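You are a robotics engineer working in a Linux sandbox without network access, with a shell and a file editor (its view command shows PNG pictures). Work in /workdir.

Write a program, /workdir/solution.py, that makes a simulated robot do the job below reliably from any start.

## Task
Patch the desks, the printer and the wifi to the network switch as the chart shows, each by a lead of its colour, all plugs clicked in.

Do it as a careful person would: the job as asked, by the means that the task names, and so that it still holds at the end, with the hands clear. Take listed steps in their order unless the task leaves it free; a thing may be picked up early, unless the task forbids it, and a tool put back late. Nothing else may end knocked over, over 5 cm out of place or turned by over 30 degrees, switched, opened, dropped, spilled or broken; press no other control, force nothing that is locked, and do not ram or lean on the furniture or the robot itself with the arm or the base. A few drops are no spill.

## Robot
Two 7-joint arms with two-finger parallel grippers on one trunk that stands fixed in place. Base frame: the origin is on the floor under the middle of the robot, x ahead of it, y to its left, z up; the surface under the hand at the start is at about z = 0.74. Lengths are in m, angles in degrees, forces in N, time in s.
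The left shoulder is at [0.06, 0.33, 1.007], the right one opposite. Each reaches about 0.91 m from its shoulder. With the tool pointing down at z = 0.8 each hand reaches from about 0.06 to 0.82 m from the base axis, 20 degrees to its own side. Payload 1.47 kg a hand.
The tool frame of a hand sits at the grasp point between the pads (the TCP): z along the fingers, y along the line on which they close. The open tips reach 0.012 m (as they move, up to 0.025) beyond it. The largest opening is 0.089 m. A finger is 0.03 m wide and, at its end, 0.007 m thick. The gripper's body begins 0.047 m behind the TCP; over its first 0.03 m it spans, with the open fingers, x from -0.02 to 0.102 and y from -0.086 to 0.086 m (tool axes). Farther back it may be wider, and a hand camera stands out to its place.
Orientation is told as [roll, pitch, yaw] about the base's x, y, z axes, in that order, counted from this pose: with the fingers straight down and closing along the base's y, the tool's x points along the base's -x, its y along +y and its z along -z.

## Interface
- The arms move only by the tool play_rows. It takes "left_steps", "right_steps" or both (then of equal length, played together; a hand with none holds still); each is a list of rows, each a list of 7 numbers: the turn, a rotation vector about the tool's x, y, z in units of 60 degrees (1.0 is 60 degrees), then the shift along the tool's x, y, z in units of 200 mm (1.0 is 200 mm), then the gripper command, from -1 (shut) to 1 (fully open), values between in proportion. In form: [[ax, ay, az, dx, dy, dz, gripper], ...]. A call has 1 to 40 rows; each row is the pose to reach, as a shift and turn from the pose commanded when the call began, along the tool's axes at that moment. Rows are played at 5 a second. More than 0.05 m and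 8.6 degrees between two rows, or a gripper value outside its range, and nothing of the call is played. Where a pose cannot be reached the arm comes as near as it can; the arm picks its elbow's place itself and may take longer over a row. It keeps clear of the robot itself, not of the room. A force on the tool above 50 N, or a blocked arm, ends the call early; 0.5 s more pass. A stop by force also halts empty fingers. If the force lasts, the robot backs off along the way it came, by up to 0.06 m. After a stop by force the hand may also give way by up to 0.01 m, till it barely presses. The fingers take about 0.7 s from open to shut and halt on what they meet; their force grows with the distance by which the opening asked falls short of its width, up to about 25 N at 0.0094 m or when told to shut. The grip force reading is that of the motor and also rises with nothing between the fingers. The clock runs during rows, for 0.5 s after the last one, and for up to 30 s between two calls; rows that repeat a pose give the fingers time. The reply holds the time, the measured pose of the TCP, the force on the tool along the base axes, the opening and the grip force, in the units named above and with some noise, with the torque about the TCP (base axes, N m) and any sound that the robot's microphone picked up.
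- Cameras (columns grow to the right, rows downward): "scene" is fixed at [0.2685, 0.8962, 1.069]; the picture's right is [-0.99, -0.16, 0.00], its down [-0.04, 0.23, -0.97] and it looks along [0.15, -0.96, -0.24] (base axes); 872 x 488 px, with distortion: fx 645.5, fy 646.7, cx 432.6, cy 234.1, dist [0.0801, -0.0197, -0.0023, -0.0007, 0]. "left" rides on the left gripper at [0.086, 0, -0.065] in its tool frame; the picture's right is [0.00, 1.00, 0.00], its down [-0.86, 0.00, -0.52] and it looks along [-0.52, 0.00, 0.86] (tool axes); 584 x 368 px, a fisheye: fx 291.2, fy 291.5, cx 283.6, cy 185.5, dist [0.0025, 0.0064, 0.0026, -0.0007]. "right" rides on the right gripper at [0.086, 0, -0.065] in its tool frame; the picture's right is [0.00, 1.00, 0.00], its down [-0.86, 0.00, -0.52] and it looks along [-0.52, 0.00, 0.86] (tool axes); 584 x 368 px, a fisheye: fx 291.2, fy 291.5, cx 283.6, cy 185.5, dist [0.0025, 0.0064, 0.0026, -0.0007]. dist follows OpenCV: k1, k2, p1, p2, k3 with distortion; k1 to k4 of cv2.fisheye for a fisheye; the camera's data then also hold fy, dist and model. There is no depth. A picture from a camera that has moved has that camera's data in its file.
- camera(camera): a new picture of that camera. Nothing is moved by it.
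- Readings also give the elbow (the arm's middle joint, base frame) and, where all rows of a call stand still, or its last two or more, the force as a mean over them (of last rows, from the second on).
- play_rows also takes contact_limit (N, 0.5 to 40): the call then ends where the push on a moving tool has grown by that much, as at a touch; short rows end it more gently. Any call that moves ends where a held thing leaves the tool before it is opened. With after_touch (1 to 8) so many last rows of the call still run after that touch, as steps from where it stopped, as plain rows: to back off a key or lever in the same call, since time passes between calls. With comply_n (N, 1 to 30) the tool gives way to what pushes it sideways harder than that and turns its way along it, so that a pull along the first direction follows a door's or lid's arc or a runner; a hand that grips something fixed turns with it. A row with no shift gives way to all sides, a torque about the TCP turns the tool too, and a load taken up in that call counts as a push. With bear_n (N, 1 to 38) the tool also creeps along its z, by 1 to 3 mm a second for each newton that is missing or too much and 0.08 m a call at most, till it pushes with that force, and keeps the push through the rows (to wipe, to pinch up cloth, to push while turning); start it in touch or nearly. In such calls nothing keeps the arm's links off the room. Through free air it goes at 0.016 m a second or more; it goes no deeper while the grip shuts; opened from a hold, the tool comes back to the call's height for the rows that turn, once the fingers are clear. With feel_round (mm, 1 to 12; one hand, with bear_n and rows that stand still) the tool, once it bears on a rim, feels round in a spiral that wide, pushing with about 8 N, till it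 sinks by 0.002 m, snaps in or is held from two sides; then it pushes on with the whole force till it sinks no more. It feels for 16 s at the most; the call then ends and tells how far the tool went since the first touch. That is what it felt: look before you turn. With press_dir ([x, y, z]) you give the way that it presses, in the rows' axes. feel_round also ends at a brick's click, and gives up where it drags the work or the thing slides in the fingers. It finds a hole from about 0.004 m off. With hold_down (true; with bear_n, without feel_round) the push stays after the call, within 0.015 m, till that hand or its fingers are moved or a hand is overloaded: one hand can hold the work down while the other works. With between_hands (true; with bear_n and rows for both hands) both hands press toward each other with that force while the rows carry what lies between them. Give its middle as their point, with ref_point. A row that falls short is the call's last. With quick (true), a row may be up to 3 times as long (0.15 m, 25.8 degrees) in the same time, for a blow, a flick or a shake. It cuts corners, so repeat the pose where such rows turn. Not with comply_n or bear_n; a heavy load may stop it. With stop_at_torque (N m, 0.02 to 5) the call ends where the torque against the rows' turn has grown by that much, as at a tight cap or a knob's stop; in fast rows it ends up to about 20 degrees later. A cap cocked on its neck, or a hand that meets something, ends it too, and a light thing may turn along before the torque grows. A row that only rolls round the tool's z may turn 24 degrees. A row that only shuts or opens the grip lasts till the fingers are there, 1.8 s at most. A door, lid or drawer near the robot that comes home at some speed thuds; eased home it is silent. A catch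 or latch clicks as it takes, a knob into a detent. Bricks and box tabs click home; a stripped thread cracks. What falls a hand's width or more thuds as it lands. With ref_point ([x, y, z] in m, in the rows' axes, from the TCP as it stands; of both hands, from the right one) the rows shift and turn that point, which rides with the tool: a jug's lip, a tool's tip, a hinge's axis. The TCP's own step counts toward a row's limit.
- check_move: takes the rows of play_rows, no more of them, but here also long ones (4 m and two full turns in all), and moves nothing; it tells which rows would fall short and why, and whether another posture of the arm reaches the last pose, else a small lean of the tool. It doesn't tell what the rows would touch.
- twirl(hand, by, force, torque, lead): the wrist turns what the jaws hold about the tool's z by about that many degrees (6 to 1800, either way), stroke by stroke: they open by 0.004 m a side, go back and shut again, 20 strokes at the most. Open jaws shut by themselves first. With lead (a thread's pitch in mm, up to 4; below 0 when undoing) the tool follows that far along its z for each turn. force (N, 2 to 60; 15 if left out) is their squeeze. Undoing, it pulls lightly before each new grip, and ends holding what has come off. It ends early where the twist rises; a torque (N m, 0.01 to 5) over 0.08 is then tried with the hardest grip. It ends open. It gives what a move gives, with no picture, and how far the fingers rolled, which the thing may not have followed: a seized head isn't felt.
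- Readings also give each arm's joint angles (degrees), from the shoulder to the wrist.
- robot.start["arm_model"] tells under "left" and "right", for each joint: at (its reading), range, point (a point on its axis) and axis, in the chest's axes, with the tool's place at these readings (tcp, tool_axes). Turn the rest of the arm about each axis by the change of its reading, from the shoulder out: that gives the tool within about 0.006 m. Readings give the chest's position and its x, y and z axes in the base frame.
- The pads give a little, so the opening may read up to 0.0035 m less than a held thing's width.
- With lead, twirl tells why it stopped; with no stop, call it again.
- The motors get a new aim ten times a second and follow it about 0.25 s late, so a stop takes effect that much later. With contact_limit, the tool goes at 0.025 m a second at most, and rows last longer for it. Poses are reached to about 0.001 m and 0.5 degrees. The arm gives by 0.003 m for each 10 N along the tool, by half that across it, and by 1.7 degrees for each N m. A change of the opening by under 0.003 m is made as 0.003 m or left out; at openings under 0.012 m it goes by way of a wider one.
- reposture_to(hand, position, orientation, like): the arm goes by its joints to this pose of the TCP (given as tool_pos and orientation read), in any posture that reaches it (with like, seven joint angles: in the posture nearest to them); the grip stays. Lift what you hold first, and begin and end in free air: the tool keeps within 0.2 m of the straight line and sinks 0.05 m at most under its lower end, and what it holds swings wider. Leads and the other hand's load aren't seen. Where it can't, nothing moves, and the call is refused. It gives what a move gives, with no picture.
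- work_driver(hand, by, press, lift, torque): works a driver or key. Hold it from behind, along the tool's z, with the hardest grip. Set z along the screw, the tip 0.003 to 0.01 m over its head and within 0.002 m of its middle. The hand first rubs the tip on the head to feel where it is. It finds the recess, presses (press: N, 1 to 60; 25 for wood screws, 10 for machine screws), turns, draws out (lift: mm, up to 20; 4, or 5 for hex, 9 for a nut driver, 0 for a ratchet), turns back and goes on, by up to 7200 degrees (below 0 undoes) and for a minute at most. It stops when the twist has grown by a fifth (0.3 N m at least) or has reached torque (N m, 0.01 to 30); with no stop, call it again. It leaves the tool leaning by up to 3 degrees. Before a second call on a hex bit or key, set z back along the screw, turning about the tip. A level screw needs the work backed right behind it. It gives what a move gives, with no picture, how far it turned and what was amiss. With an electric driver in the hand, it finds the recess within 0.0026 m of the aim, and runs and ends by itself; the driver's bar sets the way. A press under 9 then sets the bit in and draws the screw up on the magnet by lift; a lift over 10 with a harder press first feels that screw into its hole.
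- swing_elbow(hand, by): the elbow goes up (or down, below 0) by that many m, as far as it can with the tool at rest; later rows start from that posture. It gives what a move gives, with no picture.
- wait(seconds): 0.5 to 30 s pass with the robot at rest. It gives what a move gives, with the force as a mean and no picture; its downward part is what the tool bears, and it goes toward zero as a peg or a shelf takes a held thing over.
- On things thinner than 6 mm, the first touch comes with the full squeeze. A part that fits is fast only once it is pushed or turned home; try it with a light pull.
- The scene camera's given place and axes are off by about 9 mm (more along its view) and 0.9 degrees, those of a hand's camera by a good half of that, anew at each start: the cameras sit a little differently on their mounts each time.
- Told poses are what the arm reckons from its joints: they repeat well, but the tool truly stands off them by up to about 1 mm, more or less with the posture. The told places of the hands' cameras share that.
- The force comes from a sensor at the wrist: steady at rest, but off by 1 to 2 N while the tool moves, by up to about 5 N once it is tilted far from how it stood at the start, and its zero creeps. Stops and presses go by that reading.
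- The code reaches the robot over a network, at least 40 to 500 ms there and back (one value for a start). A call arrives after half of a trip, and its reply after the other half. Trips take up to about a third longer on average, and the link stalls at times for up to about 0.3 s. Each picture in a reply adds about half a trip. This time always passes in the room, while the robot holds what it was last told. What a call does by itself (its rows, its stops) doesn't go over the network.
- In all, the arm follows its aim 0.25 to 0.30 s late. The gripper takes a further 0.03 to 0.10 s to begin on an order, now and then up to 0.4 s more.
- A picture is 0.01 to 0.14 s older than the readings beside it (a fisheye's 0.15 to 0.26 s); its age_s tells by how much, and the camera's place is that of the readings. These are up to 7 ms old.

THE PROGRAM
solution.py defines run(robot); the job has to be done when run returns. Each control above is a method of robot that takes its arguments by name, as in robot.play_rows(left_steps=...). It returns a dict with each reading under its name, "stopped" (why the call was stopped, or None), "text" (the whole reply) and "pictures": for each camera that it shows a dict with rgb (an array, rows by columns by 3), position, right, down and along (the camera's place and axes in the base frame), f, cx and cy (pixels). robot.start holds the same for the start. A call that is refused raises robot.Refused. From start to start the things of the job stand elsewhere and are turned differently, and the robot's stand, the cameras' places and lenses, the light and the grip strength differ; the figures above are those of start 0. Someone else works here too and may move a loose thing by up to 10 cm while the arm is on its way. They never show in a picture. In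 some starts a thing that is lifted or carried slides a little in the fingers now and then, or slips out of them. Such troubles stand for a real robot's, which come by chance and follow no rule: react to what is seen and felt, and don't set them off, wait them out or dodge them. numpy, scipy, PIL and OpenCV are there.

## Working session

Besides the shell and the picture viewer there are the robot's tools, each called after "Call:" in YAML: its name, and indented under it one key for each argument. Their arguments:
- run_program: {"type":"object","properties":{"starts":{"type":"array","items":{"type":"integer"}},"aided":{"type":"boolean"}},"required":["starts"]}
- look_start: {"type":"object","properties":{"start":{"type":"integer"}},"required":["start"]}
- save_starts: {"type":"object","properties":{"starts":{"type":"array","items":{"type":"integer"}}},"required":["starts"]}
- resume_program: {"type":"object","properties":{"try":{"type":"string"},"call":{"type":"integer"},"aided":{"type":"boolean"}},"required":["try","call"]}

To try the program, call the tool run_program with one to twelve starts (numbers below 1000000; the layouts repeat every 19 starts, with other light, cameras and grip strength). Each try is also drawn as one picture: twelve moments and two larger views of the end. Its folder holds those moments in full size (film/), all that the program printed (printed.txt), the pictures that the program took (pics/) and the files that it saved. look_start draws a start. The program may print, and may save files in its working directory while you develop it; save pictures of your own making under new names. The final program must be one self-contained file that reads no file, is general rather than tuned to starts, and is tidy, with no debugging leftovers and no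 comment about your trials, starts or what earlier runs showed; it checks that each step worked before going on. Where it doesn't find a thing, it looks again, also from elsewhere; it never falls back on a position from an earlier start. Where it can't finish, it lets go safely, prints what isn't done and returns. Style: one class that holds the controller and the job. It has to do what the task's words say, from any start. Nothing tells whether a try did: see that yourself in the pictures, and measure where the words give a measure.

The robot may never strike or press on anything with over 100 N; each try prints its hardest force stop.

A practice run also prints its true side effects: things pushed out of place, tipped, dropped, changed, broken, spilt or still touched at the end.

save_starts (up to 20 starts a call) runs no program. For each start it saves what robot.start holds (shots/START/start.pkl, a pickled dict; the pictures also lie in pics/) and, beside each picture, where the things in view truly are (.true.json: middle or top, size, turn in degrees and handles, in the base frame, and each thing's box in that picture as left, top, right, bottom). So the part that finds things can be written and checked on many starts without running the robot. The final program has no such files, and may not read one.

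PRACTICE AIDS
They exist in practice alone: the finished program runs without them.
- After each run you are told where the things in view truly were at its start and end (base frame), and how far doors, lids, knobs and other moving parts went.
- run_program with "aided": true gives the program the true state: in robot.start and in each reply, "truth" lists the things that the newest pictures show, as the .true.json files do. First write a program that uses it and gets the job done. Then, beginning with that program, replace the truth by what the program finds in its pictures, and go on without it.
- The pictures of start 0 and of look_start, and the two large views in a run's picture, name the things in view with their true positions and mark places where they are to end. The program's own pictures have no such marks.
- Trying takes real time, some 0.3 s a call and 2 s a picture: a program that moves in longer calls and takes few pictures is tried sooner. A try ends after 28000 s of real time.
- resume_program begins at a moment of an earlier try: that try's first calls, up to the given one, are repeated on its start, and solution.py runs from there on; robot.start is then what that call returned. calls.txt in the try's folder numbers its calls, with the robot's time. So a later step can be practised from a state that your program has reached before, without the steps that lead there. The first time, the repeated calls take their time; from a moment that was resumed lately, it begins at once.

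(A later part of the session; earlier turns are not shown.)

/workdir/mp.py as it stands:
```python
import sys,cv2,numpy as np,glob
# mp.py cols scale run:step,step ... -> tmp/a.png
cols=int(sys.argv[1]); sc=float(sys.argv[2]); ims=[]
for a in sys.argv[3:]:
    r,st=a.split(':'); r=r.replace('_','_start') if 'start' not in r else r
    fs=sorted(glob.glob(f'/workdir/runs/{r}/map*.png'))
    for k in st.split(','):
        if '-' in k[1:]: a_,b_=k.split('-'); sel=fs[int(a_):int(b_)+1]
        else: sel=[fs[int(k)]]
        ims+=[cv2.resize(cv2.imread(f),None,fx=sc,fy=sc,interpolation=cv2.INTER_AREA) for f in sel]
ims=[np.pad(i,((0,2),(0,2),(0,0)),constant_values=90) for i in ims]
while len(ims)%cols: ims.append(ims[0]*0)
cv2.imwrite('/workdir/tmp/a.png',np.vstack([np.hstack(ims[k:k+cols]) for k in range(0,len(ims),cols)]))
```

View /workdir/tmp/a.png

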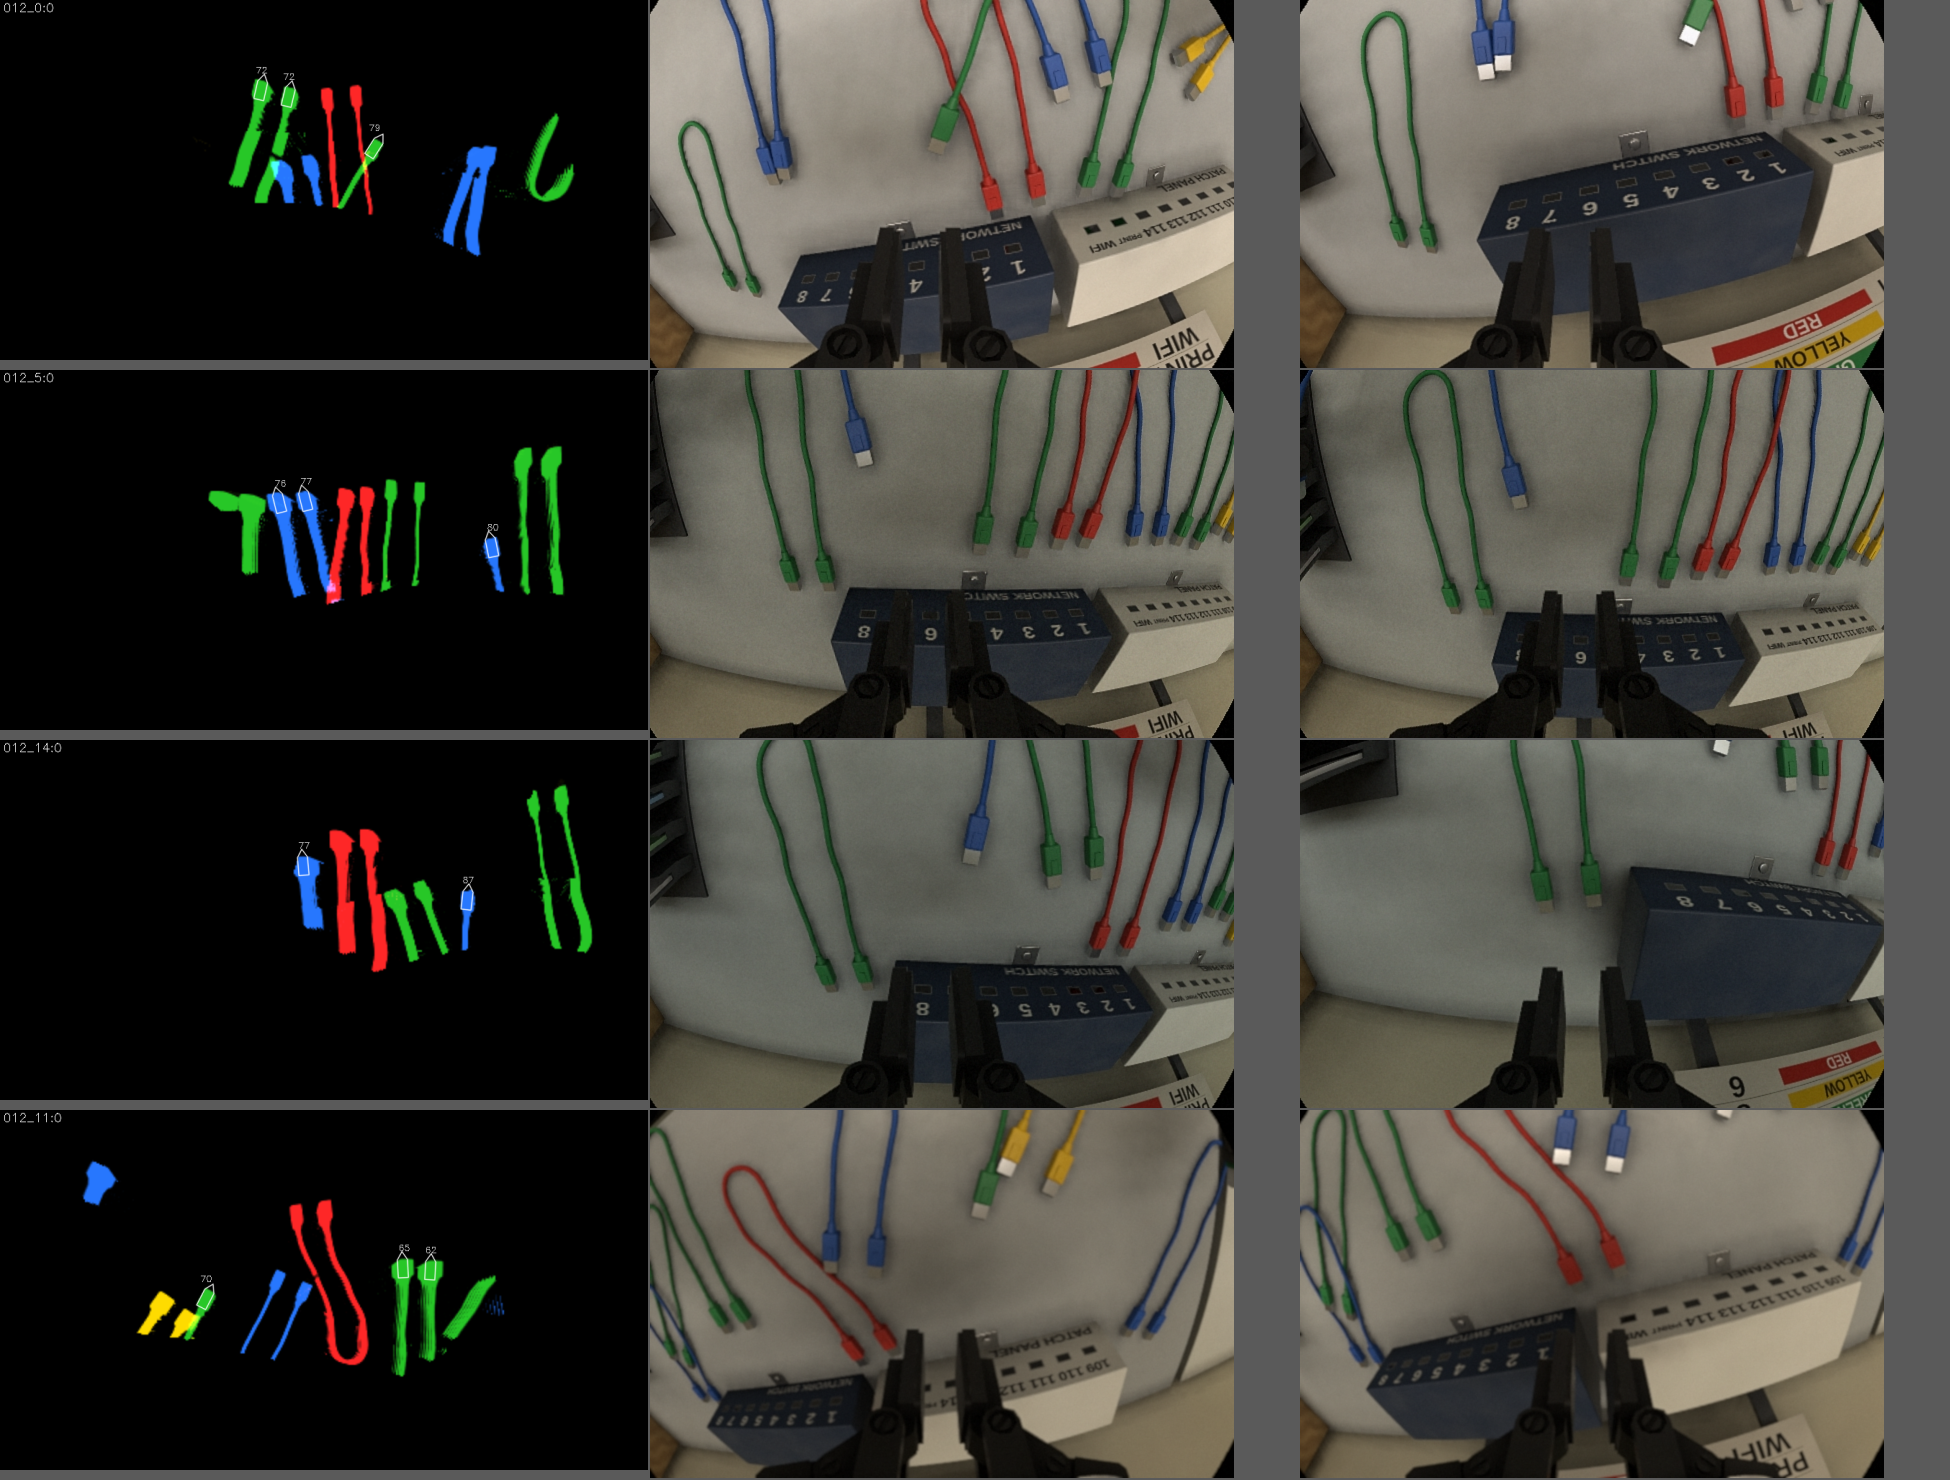

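```bash
cd /workdir && cat > st.sh <<'E'
#!/bin/bash
# st.sh run step [grep-from] [lines]
awk "/^== step $2 /,/^== step $(($2+1)) /" runs/${1/_/_start}/out.txt | grep -A${4:-400} -m1 -- "${3:-==}" | sed 's/; the commanded.*//; s/stopped in row/STOP/; s/the force on the tool changed by as much as was asked/F/; s/^ *//; s/, /,/g; s/cl=None //' | if [ -z "$J" ]; then sed 's/ J=\[[^]]*\] ez=[0-9.]*//'; else cat; fi | cut -c1-230
E
chmod +x st.sh; ./st.sh 012_11 3 "< pick_partner" 45; python3 mp.py 3 0.66 012_11:3,4,5,6 012_3:1,2,3,4,5 012_8:1,2,3
```

```text
< pick_partner {hand=right flip=0 pose=[0.3876 0.0812 0.7665 0.0 0.0 -26.2] opening=0.0280 back=0.0085 depth=0.0040 cost=0.1753 ahead=0.0085 below=0.0207 pitch=0.0000}
#215 t=411.0 l n=6 cl=4 p=[0.3127,0.3249,0.8746] o=[-0.2,0.2,-3.4] F=[0.0,-0.3,0.0] w=0.0143
#215 t=411.0 r n=6 cl=4 p=[0.3868,0.0818,0.8749] o=[0.3,0.0,-26.0] F=[0.7,-0.1,-0.3] w=0.0148
#216 t=415.5 l n=5 cl=4 p=[0.3132,0.3248,0.9705] o=[-0.2,0.2,-3.4] F=[0.0,0.0,0.0] w=0.0143
#216 t=415.5 r n=5 cl=4 p=[0.3865,0.0817,0.97] o=[0.3,0.0,-26.0] F=[0.4,-0.3,-0.1] w=0.0148
#217 t=418.0 l n=9 p=[0.3536,0.228,0.9694] o=[0.0,0.0,0.3] F=[-0.3,-0.3,0.1] w=0.0143
#217 t=418.0 r n=9 p=[0.3541,-0.0983,0.9703] o=[0.1,-0.1,0.1] F=[0.3,0.4,-0.2] w=0.0148
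#218 t=425.8 l n=9 cl=4 p=[0.4902,0.2273,0.8555] o=[0.1,-0.4,-0.2] F=[-0.3,-0.3,0.0] w=0.0143
#218 t=425.8 r n=9 cl=4 p=[0.4895,-0.0992,0.8544] o=[0.1,-0.1,0.1] F=[0.6,0.3,0.0] w=0.0148
< present True
#219 t=428.0 l n=2 cl=4 p=[0.5043,0.2277,0.8214] o=[0.0,0.4,0.0] F=[-0.2,-0.4,0.0] w=0.0143
#220 t=429.9 l n=6 cl=3 p=[0.5039,0.227,0.8011] o=[0.1,-0.1,0.4] F=[-0.3,-0.4,0.0] w=0.0143
> push_home left [0.5136 0.2276 0.8013 0.0 -0.0 0.1] [1.0000 0.0009 0.0000 0.0 0.0 0.0] 
#221 t=430.9 l n=2 p=[0.509,0.2282,0.8015] o=[-0.4,-0.2,-0.1] F=[-0.2,-0.3,0.0] w=0.0143
#222 t=432.4 l n=4 p=[0.5201,0.2274,0.8015] o=[0.2,0.2,0.0] F=[-4.0,-0.1,1.7] w=0.0143
#223 t=433.3 l n=1 p=[0.5218,0.2274,0.8016] o=[0.3,0.3,0.0] F=[-7.3,1.0,3.4] w=0.0143
#224 t=434.2 l n=1 p=[0.5225,0.2275,0.8017] o=[0.3,0.6,-0.1] F=[-10.5,1.0,3.0] w=0.0143
#225 t=435.0 l n=1 p=[0.5247,0.2272,0.8017] o=[0.3,0.8,0.0] F=[-13.2,1.7,4.2] w=0.0143
#226 t=435.9 l n=1 p=[0.5276,0.2273,0.8017] o=[0.4,1.0,-0.1] F=[-12.5,1.2,2.2] w=0.0143 heard: snap
< push_home True
#227 t=436.8 l n=1 p=[0.5279,0.2271,0.8017] o=[0.7,1.0,0.0] F=[-0.6,-0.3,0.2] w=0.0143
#228 t=437.9 l n=1 p=[0.5278,0.2272,0.8017] o=[0.7,1.0,0.0] F=[-0.2,-0.1,0.0] w=0.0204
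#229 t=440.7 l n=3 cl=4 p=[0.5277,0.2265,0.8544] o=[0.7,0.9,0.0] F=[-0.1,-0.2,0.0] w=0.0204
< insert True
#230 t=443.1 r n=2 cl=4 p=[0.5049,-0.0988,0.8206] o=[0.0,0.3,-0.5] F=[1.1,-0.1,0.1] w=0.0148
#231 t=444.9 r n=5 cl=3 p=[0.5039,-0.0985,0.8007] o=[-0.4,-0.2,-0.1] F=[0.6,-0.2,0.2] w=0.0148
> push_home right [0.5136 -0.0986 0.8007 0.0 -0.0 -0.0] [1.0000 -0.0004 0.0000 0.0 0.0 0.0] 
#232 t=446.0 r n=2 p=[0.5086,-0.0987,0.8009] o=[0.1,-0.1,0.4] F=[0.6,0.1,0.1] w=0.0148
#233 t=447.4 r n=4 p=[0.5215,-0.0985,0.8007] o=[0.0,0.4,-0.2] F=[0.6,0.2,0.2] w=0.0148
#234 t=448.3 r n=1 p=[0.5247,-0.0988,0.8006] o=[0.1,0.4,-0.2] F=[0.3,0.0,-0.1] w=0.0148
#235 t=449.2 r n=1 p=[0.5281,-0.0977,0.8007] o=[0.1,0.4,-0.2] F=[0.3,-0.1,0.2] w=0.0148
#236 t=450.1 r n=1 p=[0.5309,-0.0987,0.8006] o=[0.0,0.4,-0.2] F=[0.3,-0.1,0.0] w=0.0148
#237 t=450.9 r n=1 p=[0.5331,-0.0984,0.8005] o=[0.1,0.3,-0.2] F=[-2.7,-1.7,1.2] w=0.0148
#238 t=453.0 r n=7 p=[0.5088,-0.0986,0.801] o=[0.1,0.4,-0.2] F=[0.3,-0.1,-0.2] w=0.0148
< push_home False
#239 t=455.9 r n=3 cl=4 p=[0.4992,-0.0988,0.8543] o=[0.2,-0.2,-0.2] F=[0.6,-0.1,-0.1] w=0.0143
< insert False
> lay_aside ({hand=left flip=0 pose=[0.4031 0.1179 0.7662 0.0 0.0 -24.5] opening=0.0280 back=0.0085 depth=0.0040 cost=0.2275 ahead=0.0081 below=0.0213 pitch=0.0000},{hand=right flip=0 pose=[0.3876 0.0812 0.7665 0.0 0.0 -26.2] open
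#240 t=456.8 l n=1 p=[0.5277,0.2264,0.8542] o=[0.7,1.0,0.0] F=[-0.2,-0.2,0.0] w=0.0204
#241 t=457.6 l n=1 cl=4 p=[0.5278,0.2263,0.8554] o=[0.7,0.9,0.0] F=[-0.3,-0.1,0.1] w=0.0204
#242 t=460.7 l n=12 p=[0.3609,0.4214,1.0601] o=[0.2,0.1,59.9] F=[0.2,-0.3,0.0] w=0.0204
#243 t=471.9 r n=14 cl=4 p=[0.2834,0.0502,0.8551] o=[0.0,-0.1,-59.9] F=[0.6,-0.6,0.1] w=0.0143
> put_down right 
#244 t=476.6 r n=20 cl=3 p=[0.2834,0.0504,0.7778] o=[0.0,-0.1,-59.8] F=[0.4,-0.7,0.3] w=0.0143
#245 t=477.9 r n=3 cl=3 p=[0.2831,0.0499,0.766] o=[0.0,-0.1,-59.8] F=[0.5,-0.4,0.0] w=0.0143
#246 t=478.9 r n=1 p=[0.2831,0.0499,0.766] o=[0.0,-0.1,-59.8] F=[0.8,-0.2,0.0] w=0.0244
```

View /workdir/tmp/a.png

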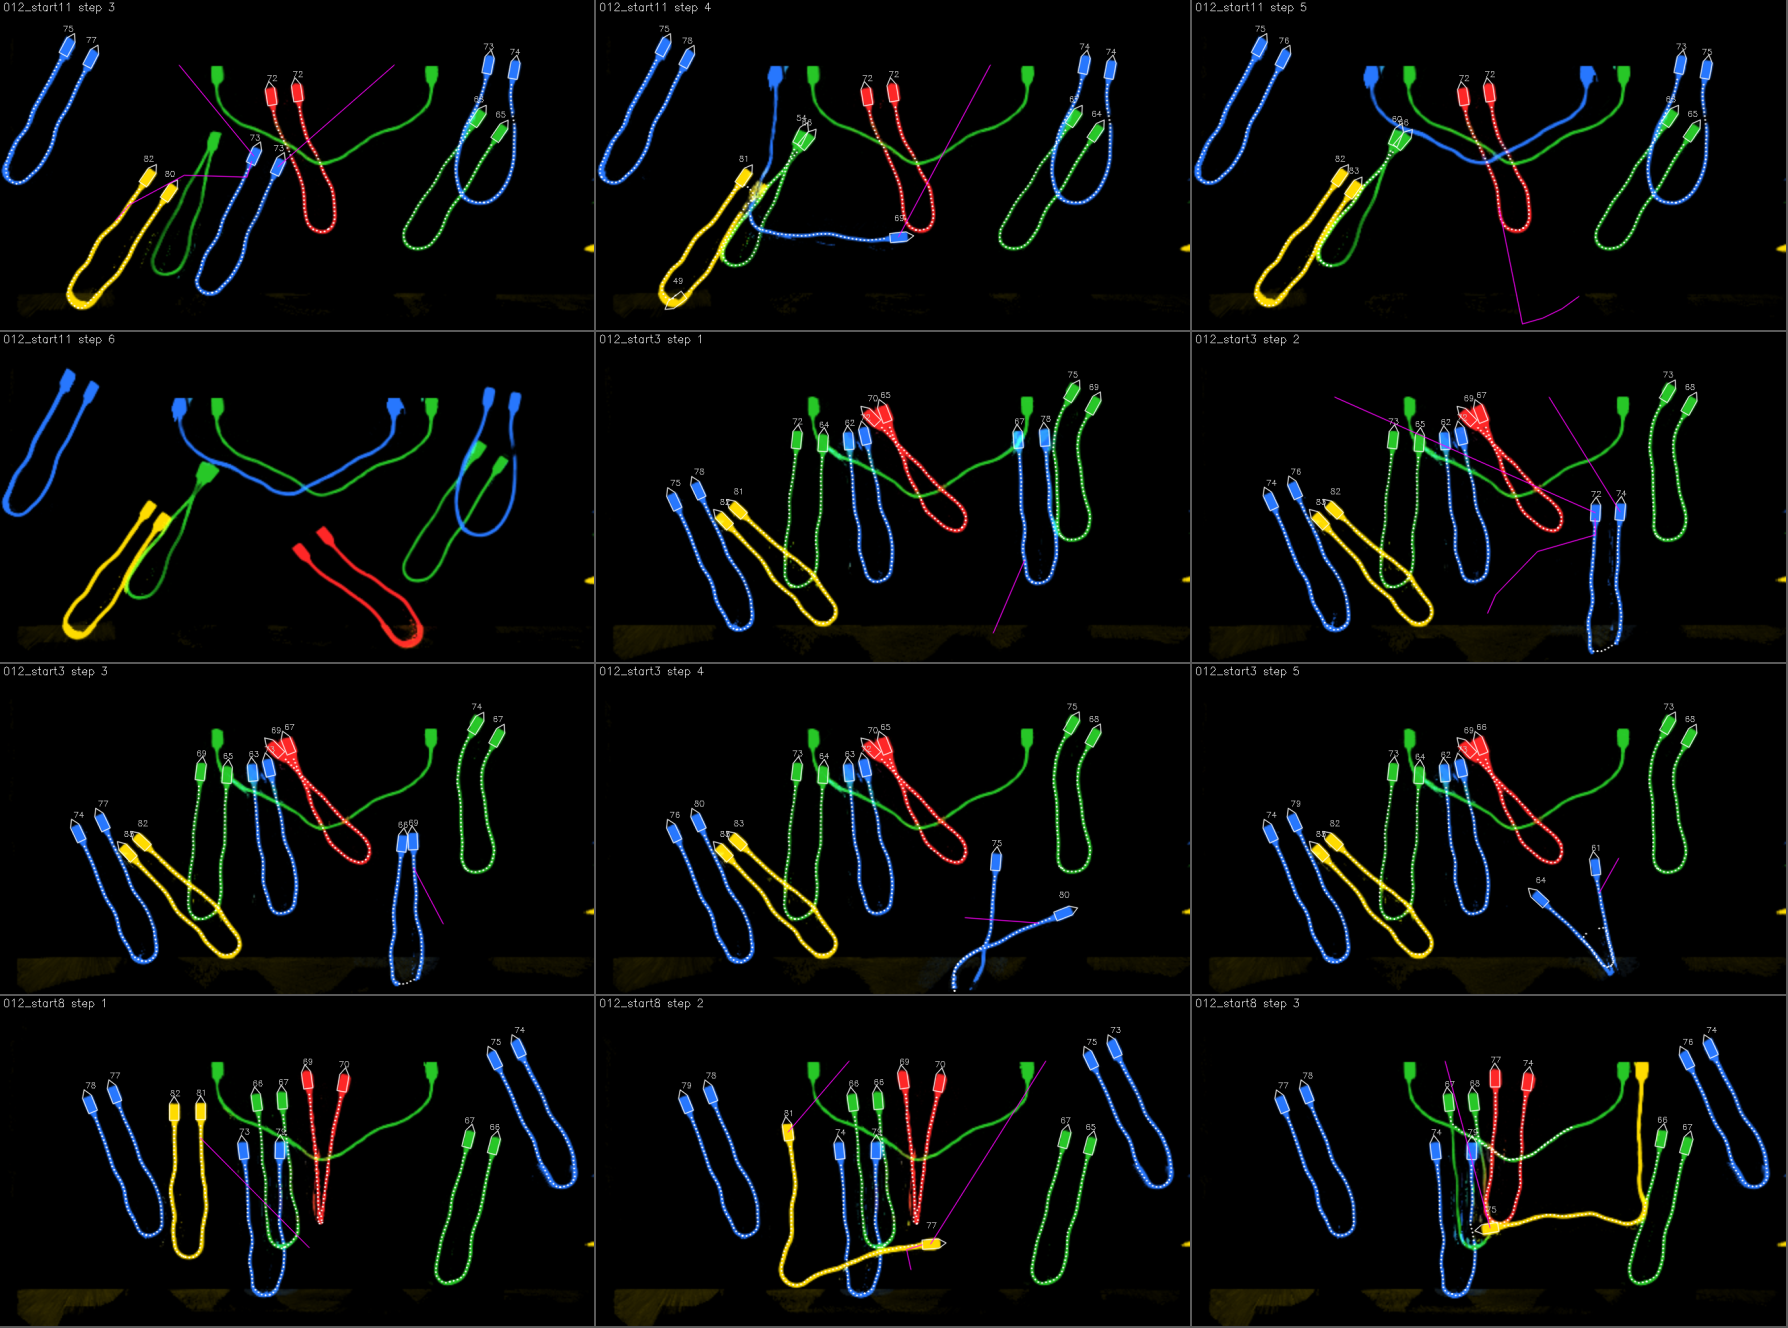

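```bash
cd /workdir && ls && cat build.sh && wc -l src/* && cat src/a_head.py
```

```text
__pycache__
build.sh
data
e1.py
e2.py
e3.py
e4.py
e5.py
e6.py
geo.py
lib0.py
lib1.py
limit.txt
ls.py
mk.sh
mn.py
mont.py
mp.py
old
pics
ports.py
ports2.py
rp.py
runs
sheet.py
shots
sm.py
solution.py
src
st.sh
start0
t1.py
t10.py
t11.py
t12.py
t13.py
t14.py
t15.py
t16.py
t17.py
t18.py
t19.py
t2.py
t20.py
t21.py
t3.py
t4.py
t5.py
t6.py
t7.py
t8.py
t9.py
tmp
vz.py
#!/bin/bash
# ./build.sh [final]
cd /workdir
cat src/[a-y]_*.py > tmp/final.py
if [ "$1" = final ]; then cp tmp/final.py solution.py; else cat tmp/final.py src/z_dev.py > solution.py; fi
cat tmp/final.py src/z_dev.py > tmp/dev.py
python3 -m py_compile solution.py && wc -l solution.py
  240 src/a_head.py
   60 src/b_chart.py
  315 src/c_leads.py
   62 src/d_plan.py
  662 src/e_job.py
   99 src/z_dev.py
 1438 total
"""Patch the panel to the network switch as the chart shows.

The hand cameras are calibrated on the two rows of ports and the chart is read.
Then, plug by plug, the bench is surveyed, the leads are traced, and a plug is
measured from close by, picked up and pushed home until it clicks. A plug that is
covered, out of reach or on its side is first moved to a clear spot.
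"""
import contextlib
import functools
import itertools
from types import SimpleNamespace

import cv2
import numpy as np
from scipy.ndimage import map_coordinates
from scipy.optimize import least_squares, linear_sum_assignment
from scipy.spatial.transform import Rotation

HANDS = ("left", "right")
SIDE = {"left": 1, "right": -1}
OTHER = {"left": "right", "right": "left"}
BOX_OF = {"left": "panel", "right": "switch"}
COLOURS = ("blue", "green", "yellow", "red")
UP = np.array([0.0, 0.0, 1.0])

# The equipment. Lengths are in m, angles in degrees, forces in N.
TABLE_Z = 0.74
PORTS = 8
PORT_PITCH = 0.028
PORT_HEIGHT = 0.040                     # above the table
BOX_SIZE = (0.085, 0.25, 0.075)         # depth, width, height
RACK = np.array([[-0.30, -0.70, 0.0], [-0.05, -0.45, 0.22]])    # corners, from the boxes' middle
BODY = np.array([0.025, 0.014, 0.012])  # a plug's coloured body: length, width, height
NOSE_TIP = 0.027                        # ahead of the body's middle
BOOT_END = 0.022                        # behind it
SEATED_DEPTH = 0.0125                   # of the nose's tip in a port
CORD_LENGTH = 0.42
CORD_STEP = 0.006                       # between the points of a traced cord

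# The robot.
SHOULDER = np.array([0.06, 0.33])
REACH = 0.70                            # from the shoulder, with the fingers down
FULL_OPENING = 0.089
LOOK_OPENING = 0.014                    # the fingers hide least when nearly shut
TIP_LENGTH = 0.0245                     # from the TCP to the nearly shut finger tips
CAMERA_IN_TOOL = np.array([0.086, 0.0, -0.065])
ELBOW_UP = [0.0, 0.0, 0.0, 110.0, 0.0, 90.0, -130.0]     # joint angles
CARRY_Z = 0.855
TRAVEL_Z = 0.90
HANGING_Z = 0.97                        # a lead held by both plugs is off the table


# ---------------------------------------------------------------- geometry

def tool_axes(roll=0.0, pitch=0.0, yaw=0.0):
    """The tool's axes, as columns, for an orientation as the robot tells it."""
    turn = Rotation.from_euler("xyz", [roll, pitch, yaw], degrees=True)
    return turn.as_matrix() @ np.diag([-1.0, 1.0, -1.0])


def wrap(angle):
    return (angle + 180) % 360 - 180


def direction(heading):
    """The level unit vector of a heading."""
    return np.array([np.cos(np.radians(heading)), np.sin(np.radians(heading)), 0.0])


def heading_of(vector):
    return np.degrees(np.arctan2(vector[1], vector[0]))


def turned(pose, centre, angle):
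    """A pose turned about the vertical through a centre."""
    offset = Rotation.from_euler("z", angle, degrees=True).apply([*(pose[:2] - centre[:2]), 0])
    return np.array([*(centre[:2] + offset[:2]), *pose[2:5], pose[5] + angle])


def at_height(pose, z):
    return np.array([*pose[:2], z, *pose[3:]])


def lattice(*axes):
    """All combinations of the values along each axis, one to a row."""
    return np.stack(np.meshgrid(*axes, indexing="ij"), -1).reshape(-1, len(axes))


def port_place(box, port, right=0.0, down=0.0):
    """A point on a box's face, counted from the middle of one of its ports."""
    across, down = np.broadcast_arrays((port - (PORTS - 1) / 2) * PORT_PITCH + right, down)
    return box[:3] - across[..., None] * direction(box[3] + 90) - down[..., None] * UP


def inside_box(box, points, margin=0.0):
    """Whether points lie in a box, given by the middle of its ports and its heading."""
    offset = points - box[:3]
    depth, across = offset @ direction(box[3]), offset @ direction(box[3] + 90)
    return ((depth > -margin) & (depth < BOX_SIZE[0] + margin)
            & (np.abs(across) < BOX_SIZE[1] / 2 + margin)
            & (offset[..., 2] < BOX_SIZE[2] - PORT_HEIGHT + margin))


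# ---------------------------------------------------------------- cameras

def make_view(picture, mount=None):
    """A hand camera's picture, its place corrected by the mount's shift and turn."""
    left, _, right = np.linalg.svd(np.array([picture[k] for k in ("right", "down", "along")]).T)
    view = SimpleNamespace(
        rgb=np.asarray(picture["rgb"], np.float32), told_axes=left @ right,
        told_centre=np.array(picture["position"], float), dist=np.array(picture["dist"]),
        focal=np.array([picture["f"], picture["fy"]]),
        middle=np.array([picture["cx"], picture["cy"]]))
    return remount(view, np.zeros(6) if mount is None else mount)


def remount(view, mount):
    view.centre = view.told_centre + view.told_axes @ mount[:3]
    view.axes = view.told_axes @ Rotation.from_rotvec(mount[3:]).as_matrix()
    return view


def project(view, points):
    """The fisheye pixels of points in the base frame."""
    local = (points - view.centre) @ view.axes
    radius = np.hypot(local[..., 0], local[..., 1])
    angle = np.arctan2(radius, local[..., 2])
    bent = angle * np.polyval([*view.dist[::-1], 1.0], angle * angle)
    return local[..., :2] * (bent / np.maximum(radius, 1e-9))[..., None] * view.focal + view.middle


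def lookup(image, pixels):
    """An image's values at any array of (column, row) places; zero outside it."""
    flat = pixels.reshape(-1, 2).astype(np.float32)
    padded = np.pad(flat, ((0, -len(flat) % 1024), (0, 0))).reshape(-1, 1024, 2)
    values = cv2.remap(image, padded, None, cv2.INTER_LINEAR)
    return values.reshape(-1, *image.shape[2:])[:len(flat)].reshape(pixels.shape[:-1] + image.shape[2:])


def brightness(view, points):
    """The picture's red and green at points; blue would drown the switch's print."""
    return lookup(view.rgb, project(view, points))[..., :2].mean(-1)


# ---------------------------------------------------------------- ports

def port_template(kind, cell, blur):
    """A port: dark on the white panel, a bright frame on the dark switch."""
    fine = 8
    across, up = (np.abs(np.arange(-n * fine - fine // 2, n * fine + fine // 2) + 0.5) * cell / fine
                  for n in (round(0.011 / cell), round(0.009 / cell)))
    outside = np.maximum(across[None] - 0.007, up[:, None] - 0.005)
    if kind == "panel":
        shades = np.where(outside < 0, 0.0, 1.0)
    else:
        shades = np.select([outside < -0.0003, outside < 0.0005], [0.25, 1.0], 0.0)
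    shades = cv2.resize(shades.astype(np.float32), None, fx=1 / fine, fy=1 / fine,
                        interpolation=cv2.INTER_AREA)
    return cv2.GaussianBlur(shades, (0, 0), blur / cell)


def find_box(view, kind):
    """Search a picture for a row of ports; give the match and the box's rough place."""
    cell, level = 0.001, TABLE_Z + PORT_HEIGHT
    ys, zs = view.centre[1] + 0.4 - cell * np.arange(800), level + 0.02 - cell * np.arange(40)
    grid_y, grid_z = np.meshgrid(ys, zs)
    step = round(PORT_PITCH / cell)
    best = (-1.0, None)
    for x in np.arange(view.centre[0] + 0.12, view.centre[0] + 0.5, 0.008):
        face = brightness(view, np.stack([np.full_like(grid_y, x), grid_y, grid_z], -1))
        template = port_template(kind, cell, np.hypot(x - view.centre[0], view.centre[2] - level) / view.focal[0])
        match = cv2.dilate(cv2.matchTemplate(face, template, cv2.TM_CCOEFF_NORMED), np.ones((5, 3), np.uint8))
        width = match.shape[1] - (PORTS - 1) * step
        comb = sum(match[:, k * step:k * step + width] for k in range(PORTS)) / PORTS
        row, column = np.unravel_index(comb.argmax(), comb.shape)
        if comb[row, column] > best[0]:
            y = ys[column + template.shape[1] // 2] - (PORTS - 1) / 2 * PORT_PITCH
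            ray = np.array([x, y, zs[row + template.shape[0] // 2]]) - view.centre
            best = (comb[row, column], np.append(view.centre + ray * (level - view.centre[2]) / ray[2], 0.0))
    return best


def measure_ports(view, box, kind, search):
    """The pixels of the ports that a picture shows well, near where they are expected."""
    cell = 0.0004
    right, down = (cell * np.arange(-n, n + 1) for n in (round((h + search) / cell) for h in (0.011, 0.009)))
    found = []
    for port in range(PORTS):
        place = port_place(box, port)
        pixel, sight = project(view, place), place - view.centre
        distance = np.linalg.norm(sight)
        if np.any(np.abs(pixel - view.middle) > view.middle - 20) or sight @ direction(box[3]) < 0.45 * distance:
            continue
        face = brightness(view, port_place(box, port, right[None], down[:, None]))
        match = cv2.matchTemplate(face, port_template(kind, cell, distance / view.focal[0]), cv2.TM_CCOEFF_NORMED)
        row, column = np.unravel_index(match.argmax(), match.shape)
        if match[row, column] < (0.9 if kind == "panel" else 0.6) \
                or not (0 < row < match.shape[0] - 1 and 0 < column < match.shape[1] - 1):
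            continue
        shift = []
        for line, k in ((match[row], column), (match[:, column], row)):
            before, peak, after = line[k - 1:k + 2]
            shift.append(cell * (k - (len(line) - 1) / 2 + 0.5 * (before - after) / min(before - 2 * peak + after, -1e-9)))
        found.append((port, project(view, port_place(box, port, *shift))))
    return found


def calibrate(views, boxes, mounts):
    """Fit the boxes' places and the cameras' mounts to the ports in the views.

    Gives the boxes, the mounts and how many ports of each box agree with the fit.
    """
    def unpack(values):
        return dict(zip(boxes, values[:8].reshape(2, 4))), dict(zip(HANDS, values[8:].reshape(2, 6)))

    def misses(values):
        placed, mounted = unpack(values)
        return [project(remount(view, mounted[view.hand]), port_place(placed[kind], ports)) - pixels
                for view, kind, ports, pixels in seen]

    def residuals(values):
        miss = np.concatenate([np.zeros((0, 2)), *misses(values)]).ravel()
        return np.concatenate([
            miss / (1 + (miss / (search * 250)) ** 2) ** 0.25,
            (values[8:].reshape(2, 6) / np.repeat([0.004, 0.007], 3)).ravel(),
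            (values[[2, 6]] - TABLE_Z - PORT_HEIGHT) / 0.0001, values[[3, 7]] / 0.3])

    values = np.concatenate([*boxes.values(), *mounts.values()])
    for search in (0.012, 0.008, 0.004):
        placed, mounted = unpack(values)
        seen = []
        for view, kind in itertools.product(views, boxes):
            found = measure_ports(remount(view, mounted[view.hand]), placed[kind], kind, search)
            if len(found) >= 3:
                seen.append((view, kind, *map(np.array, zip(*found))))
        values = least_squares(residuals, values, x_scale="jac").x
    agreed = dict.fromkeys(boxes, 0)
    for (_, kind, _, _), miss in zip(seen, misses(values)):
        agreed[kind] += int(np.sum(np.linalg.norm(miss, axis=1) < 2.0))
    return (*unpack(values), agreed)
```

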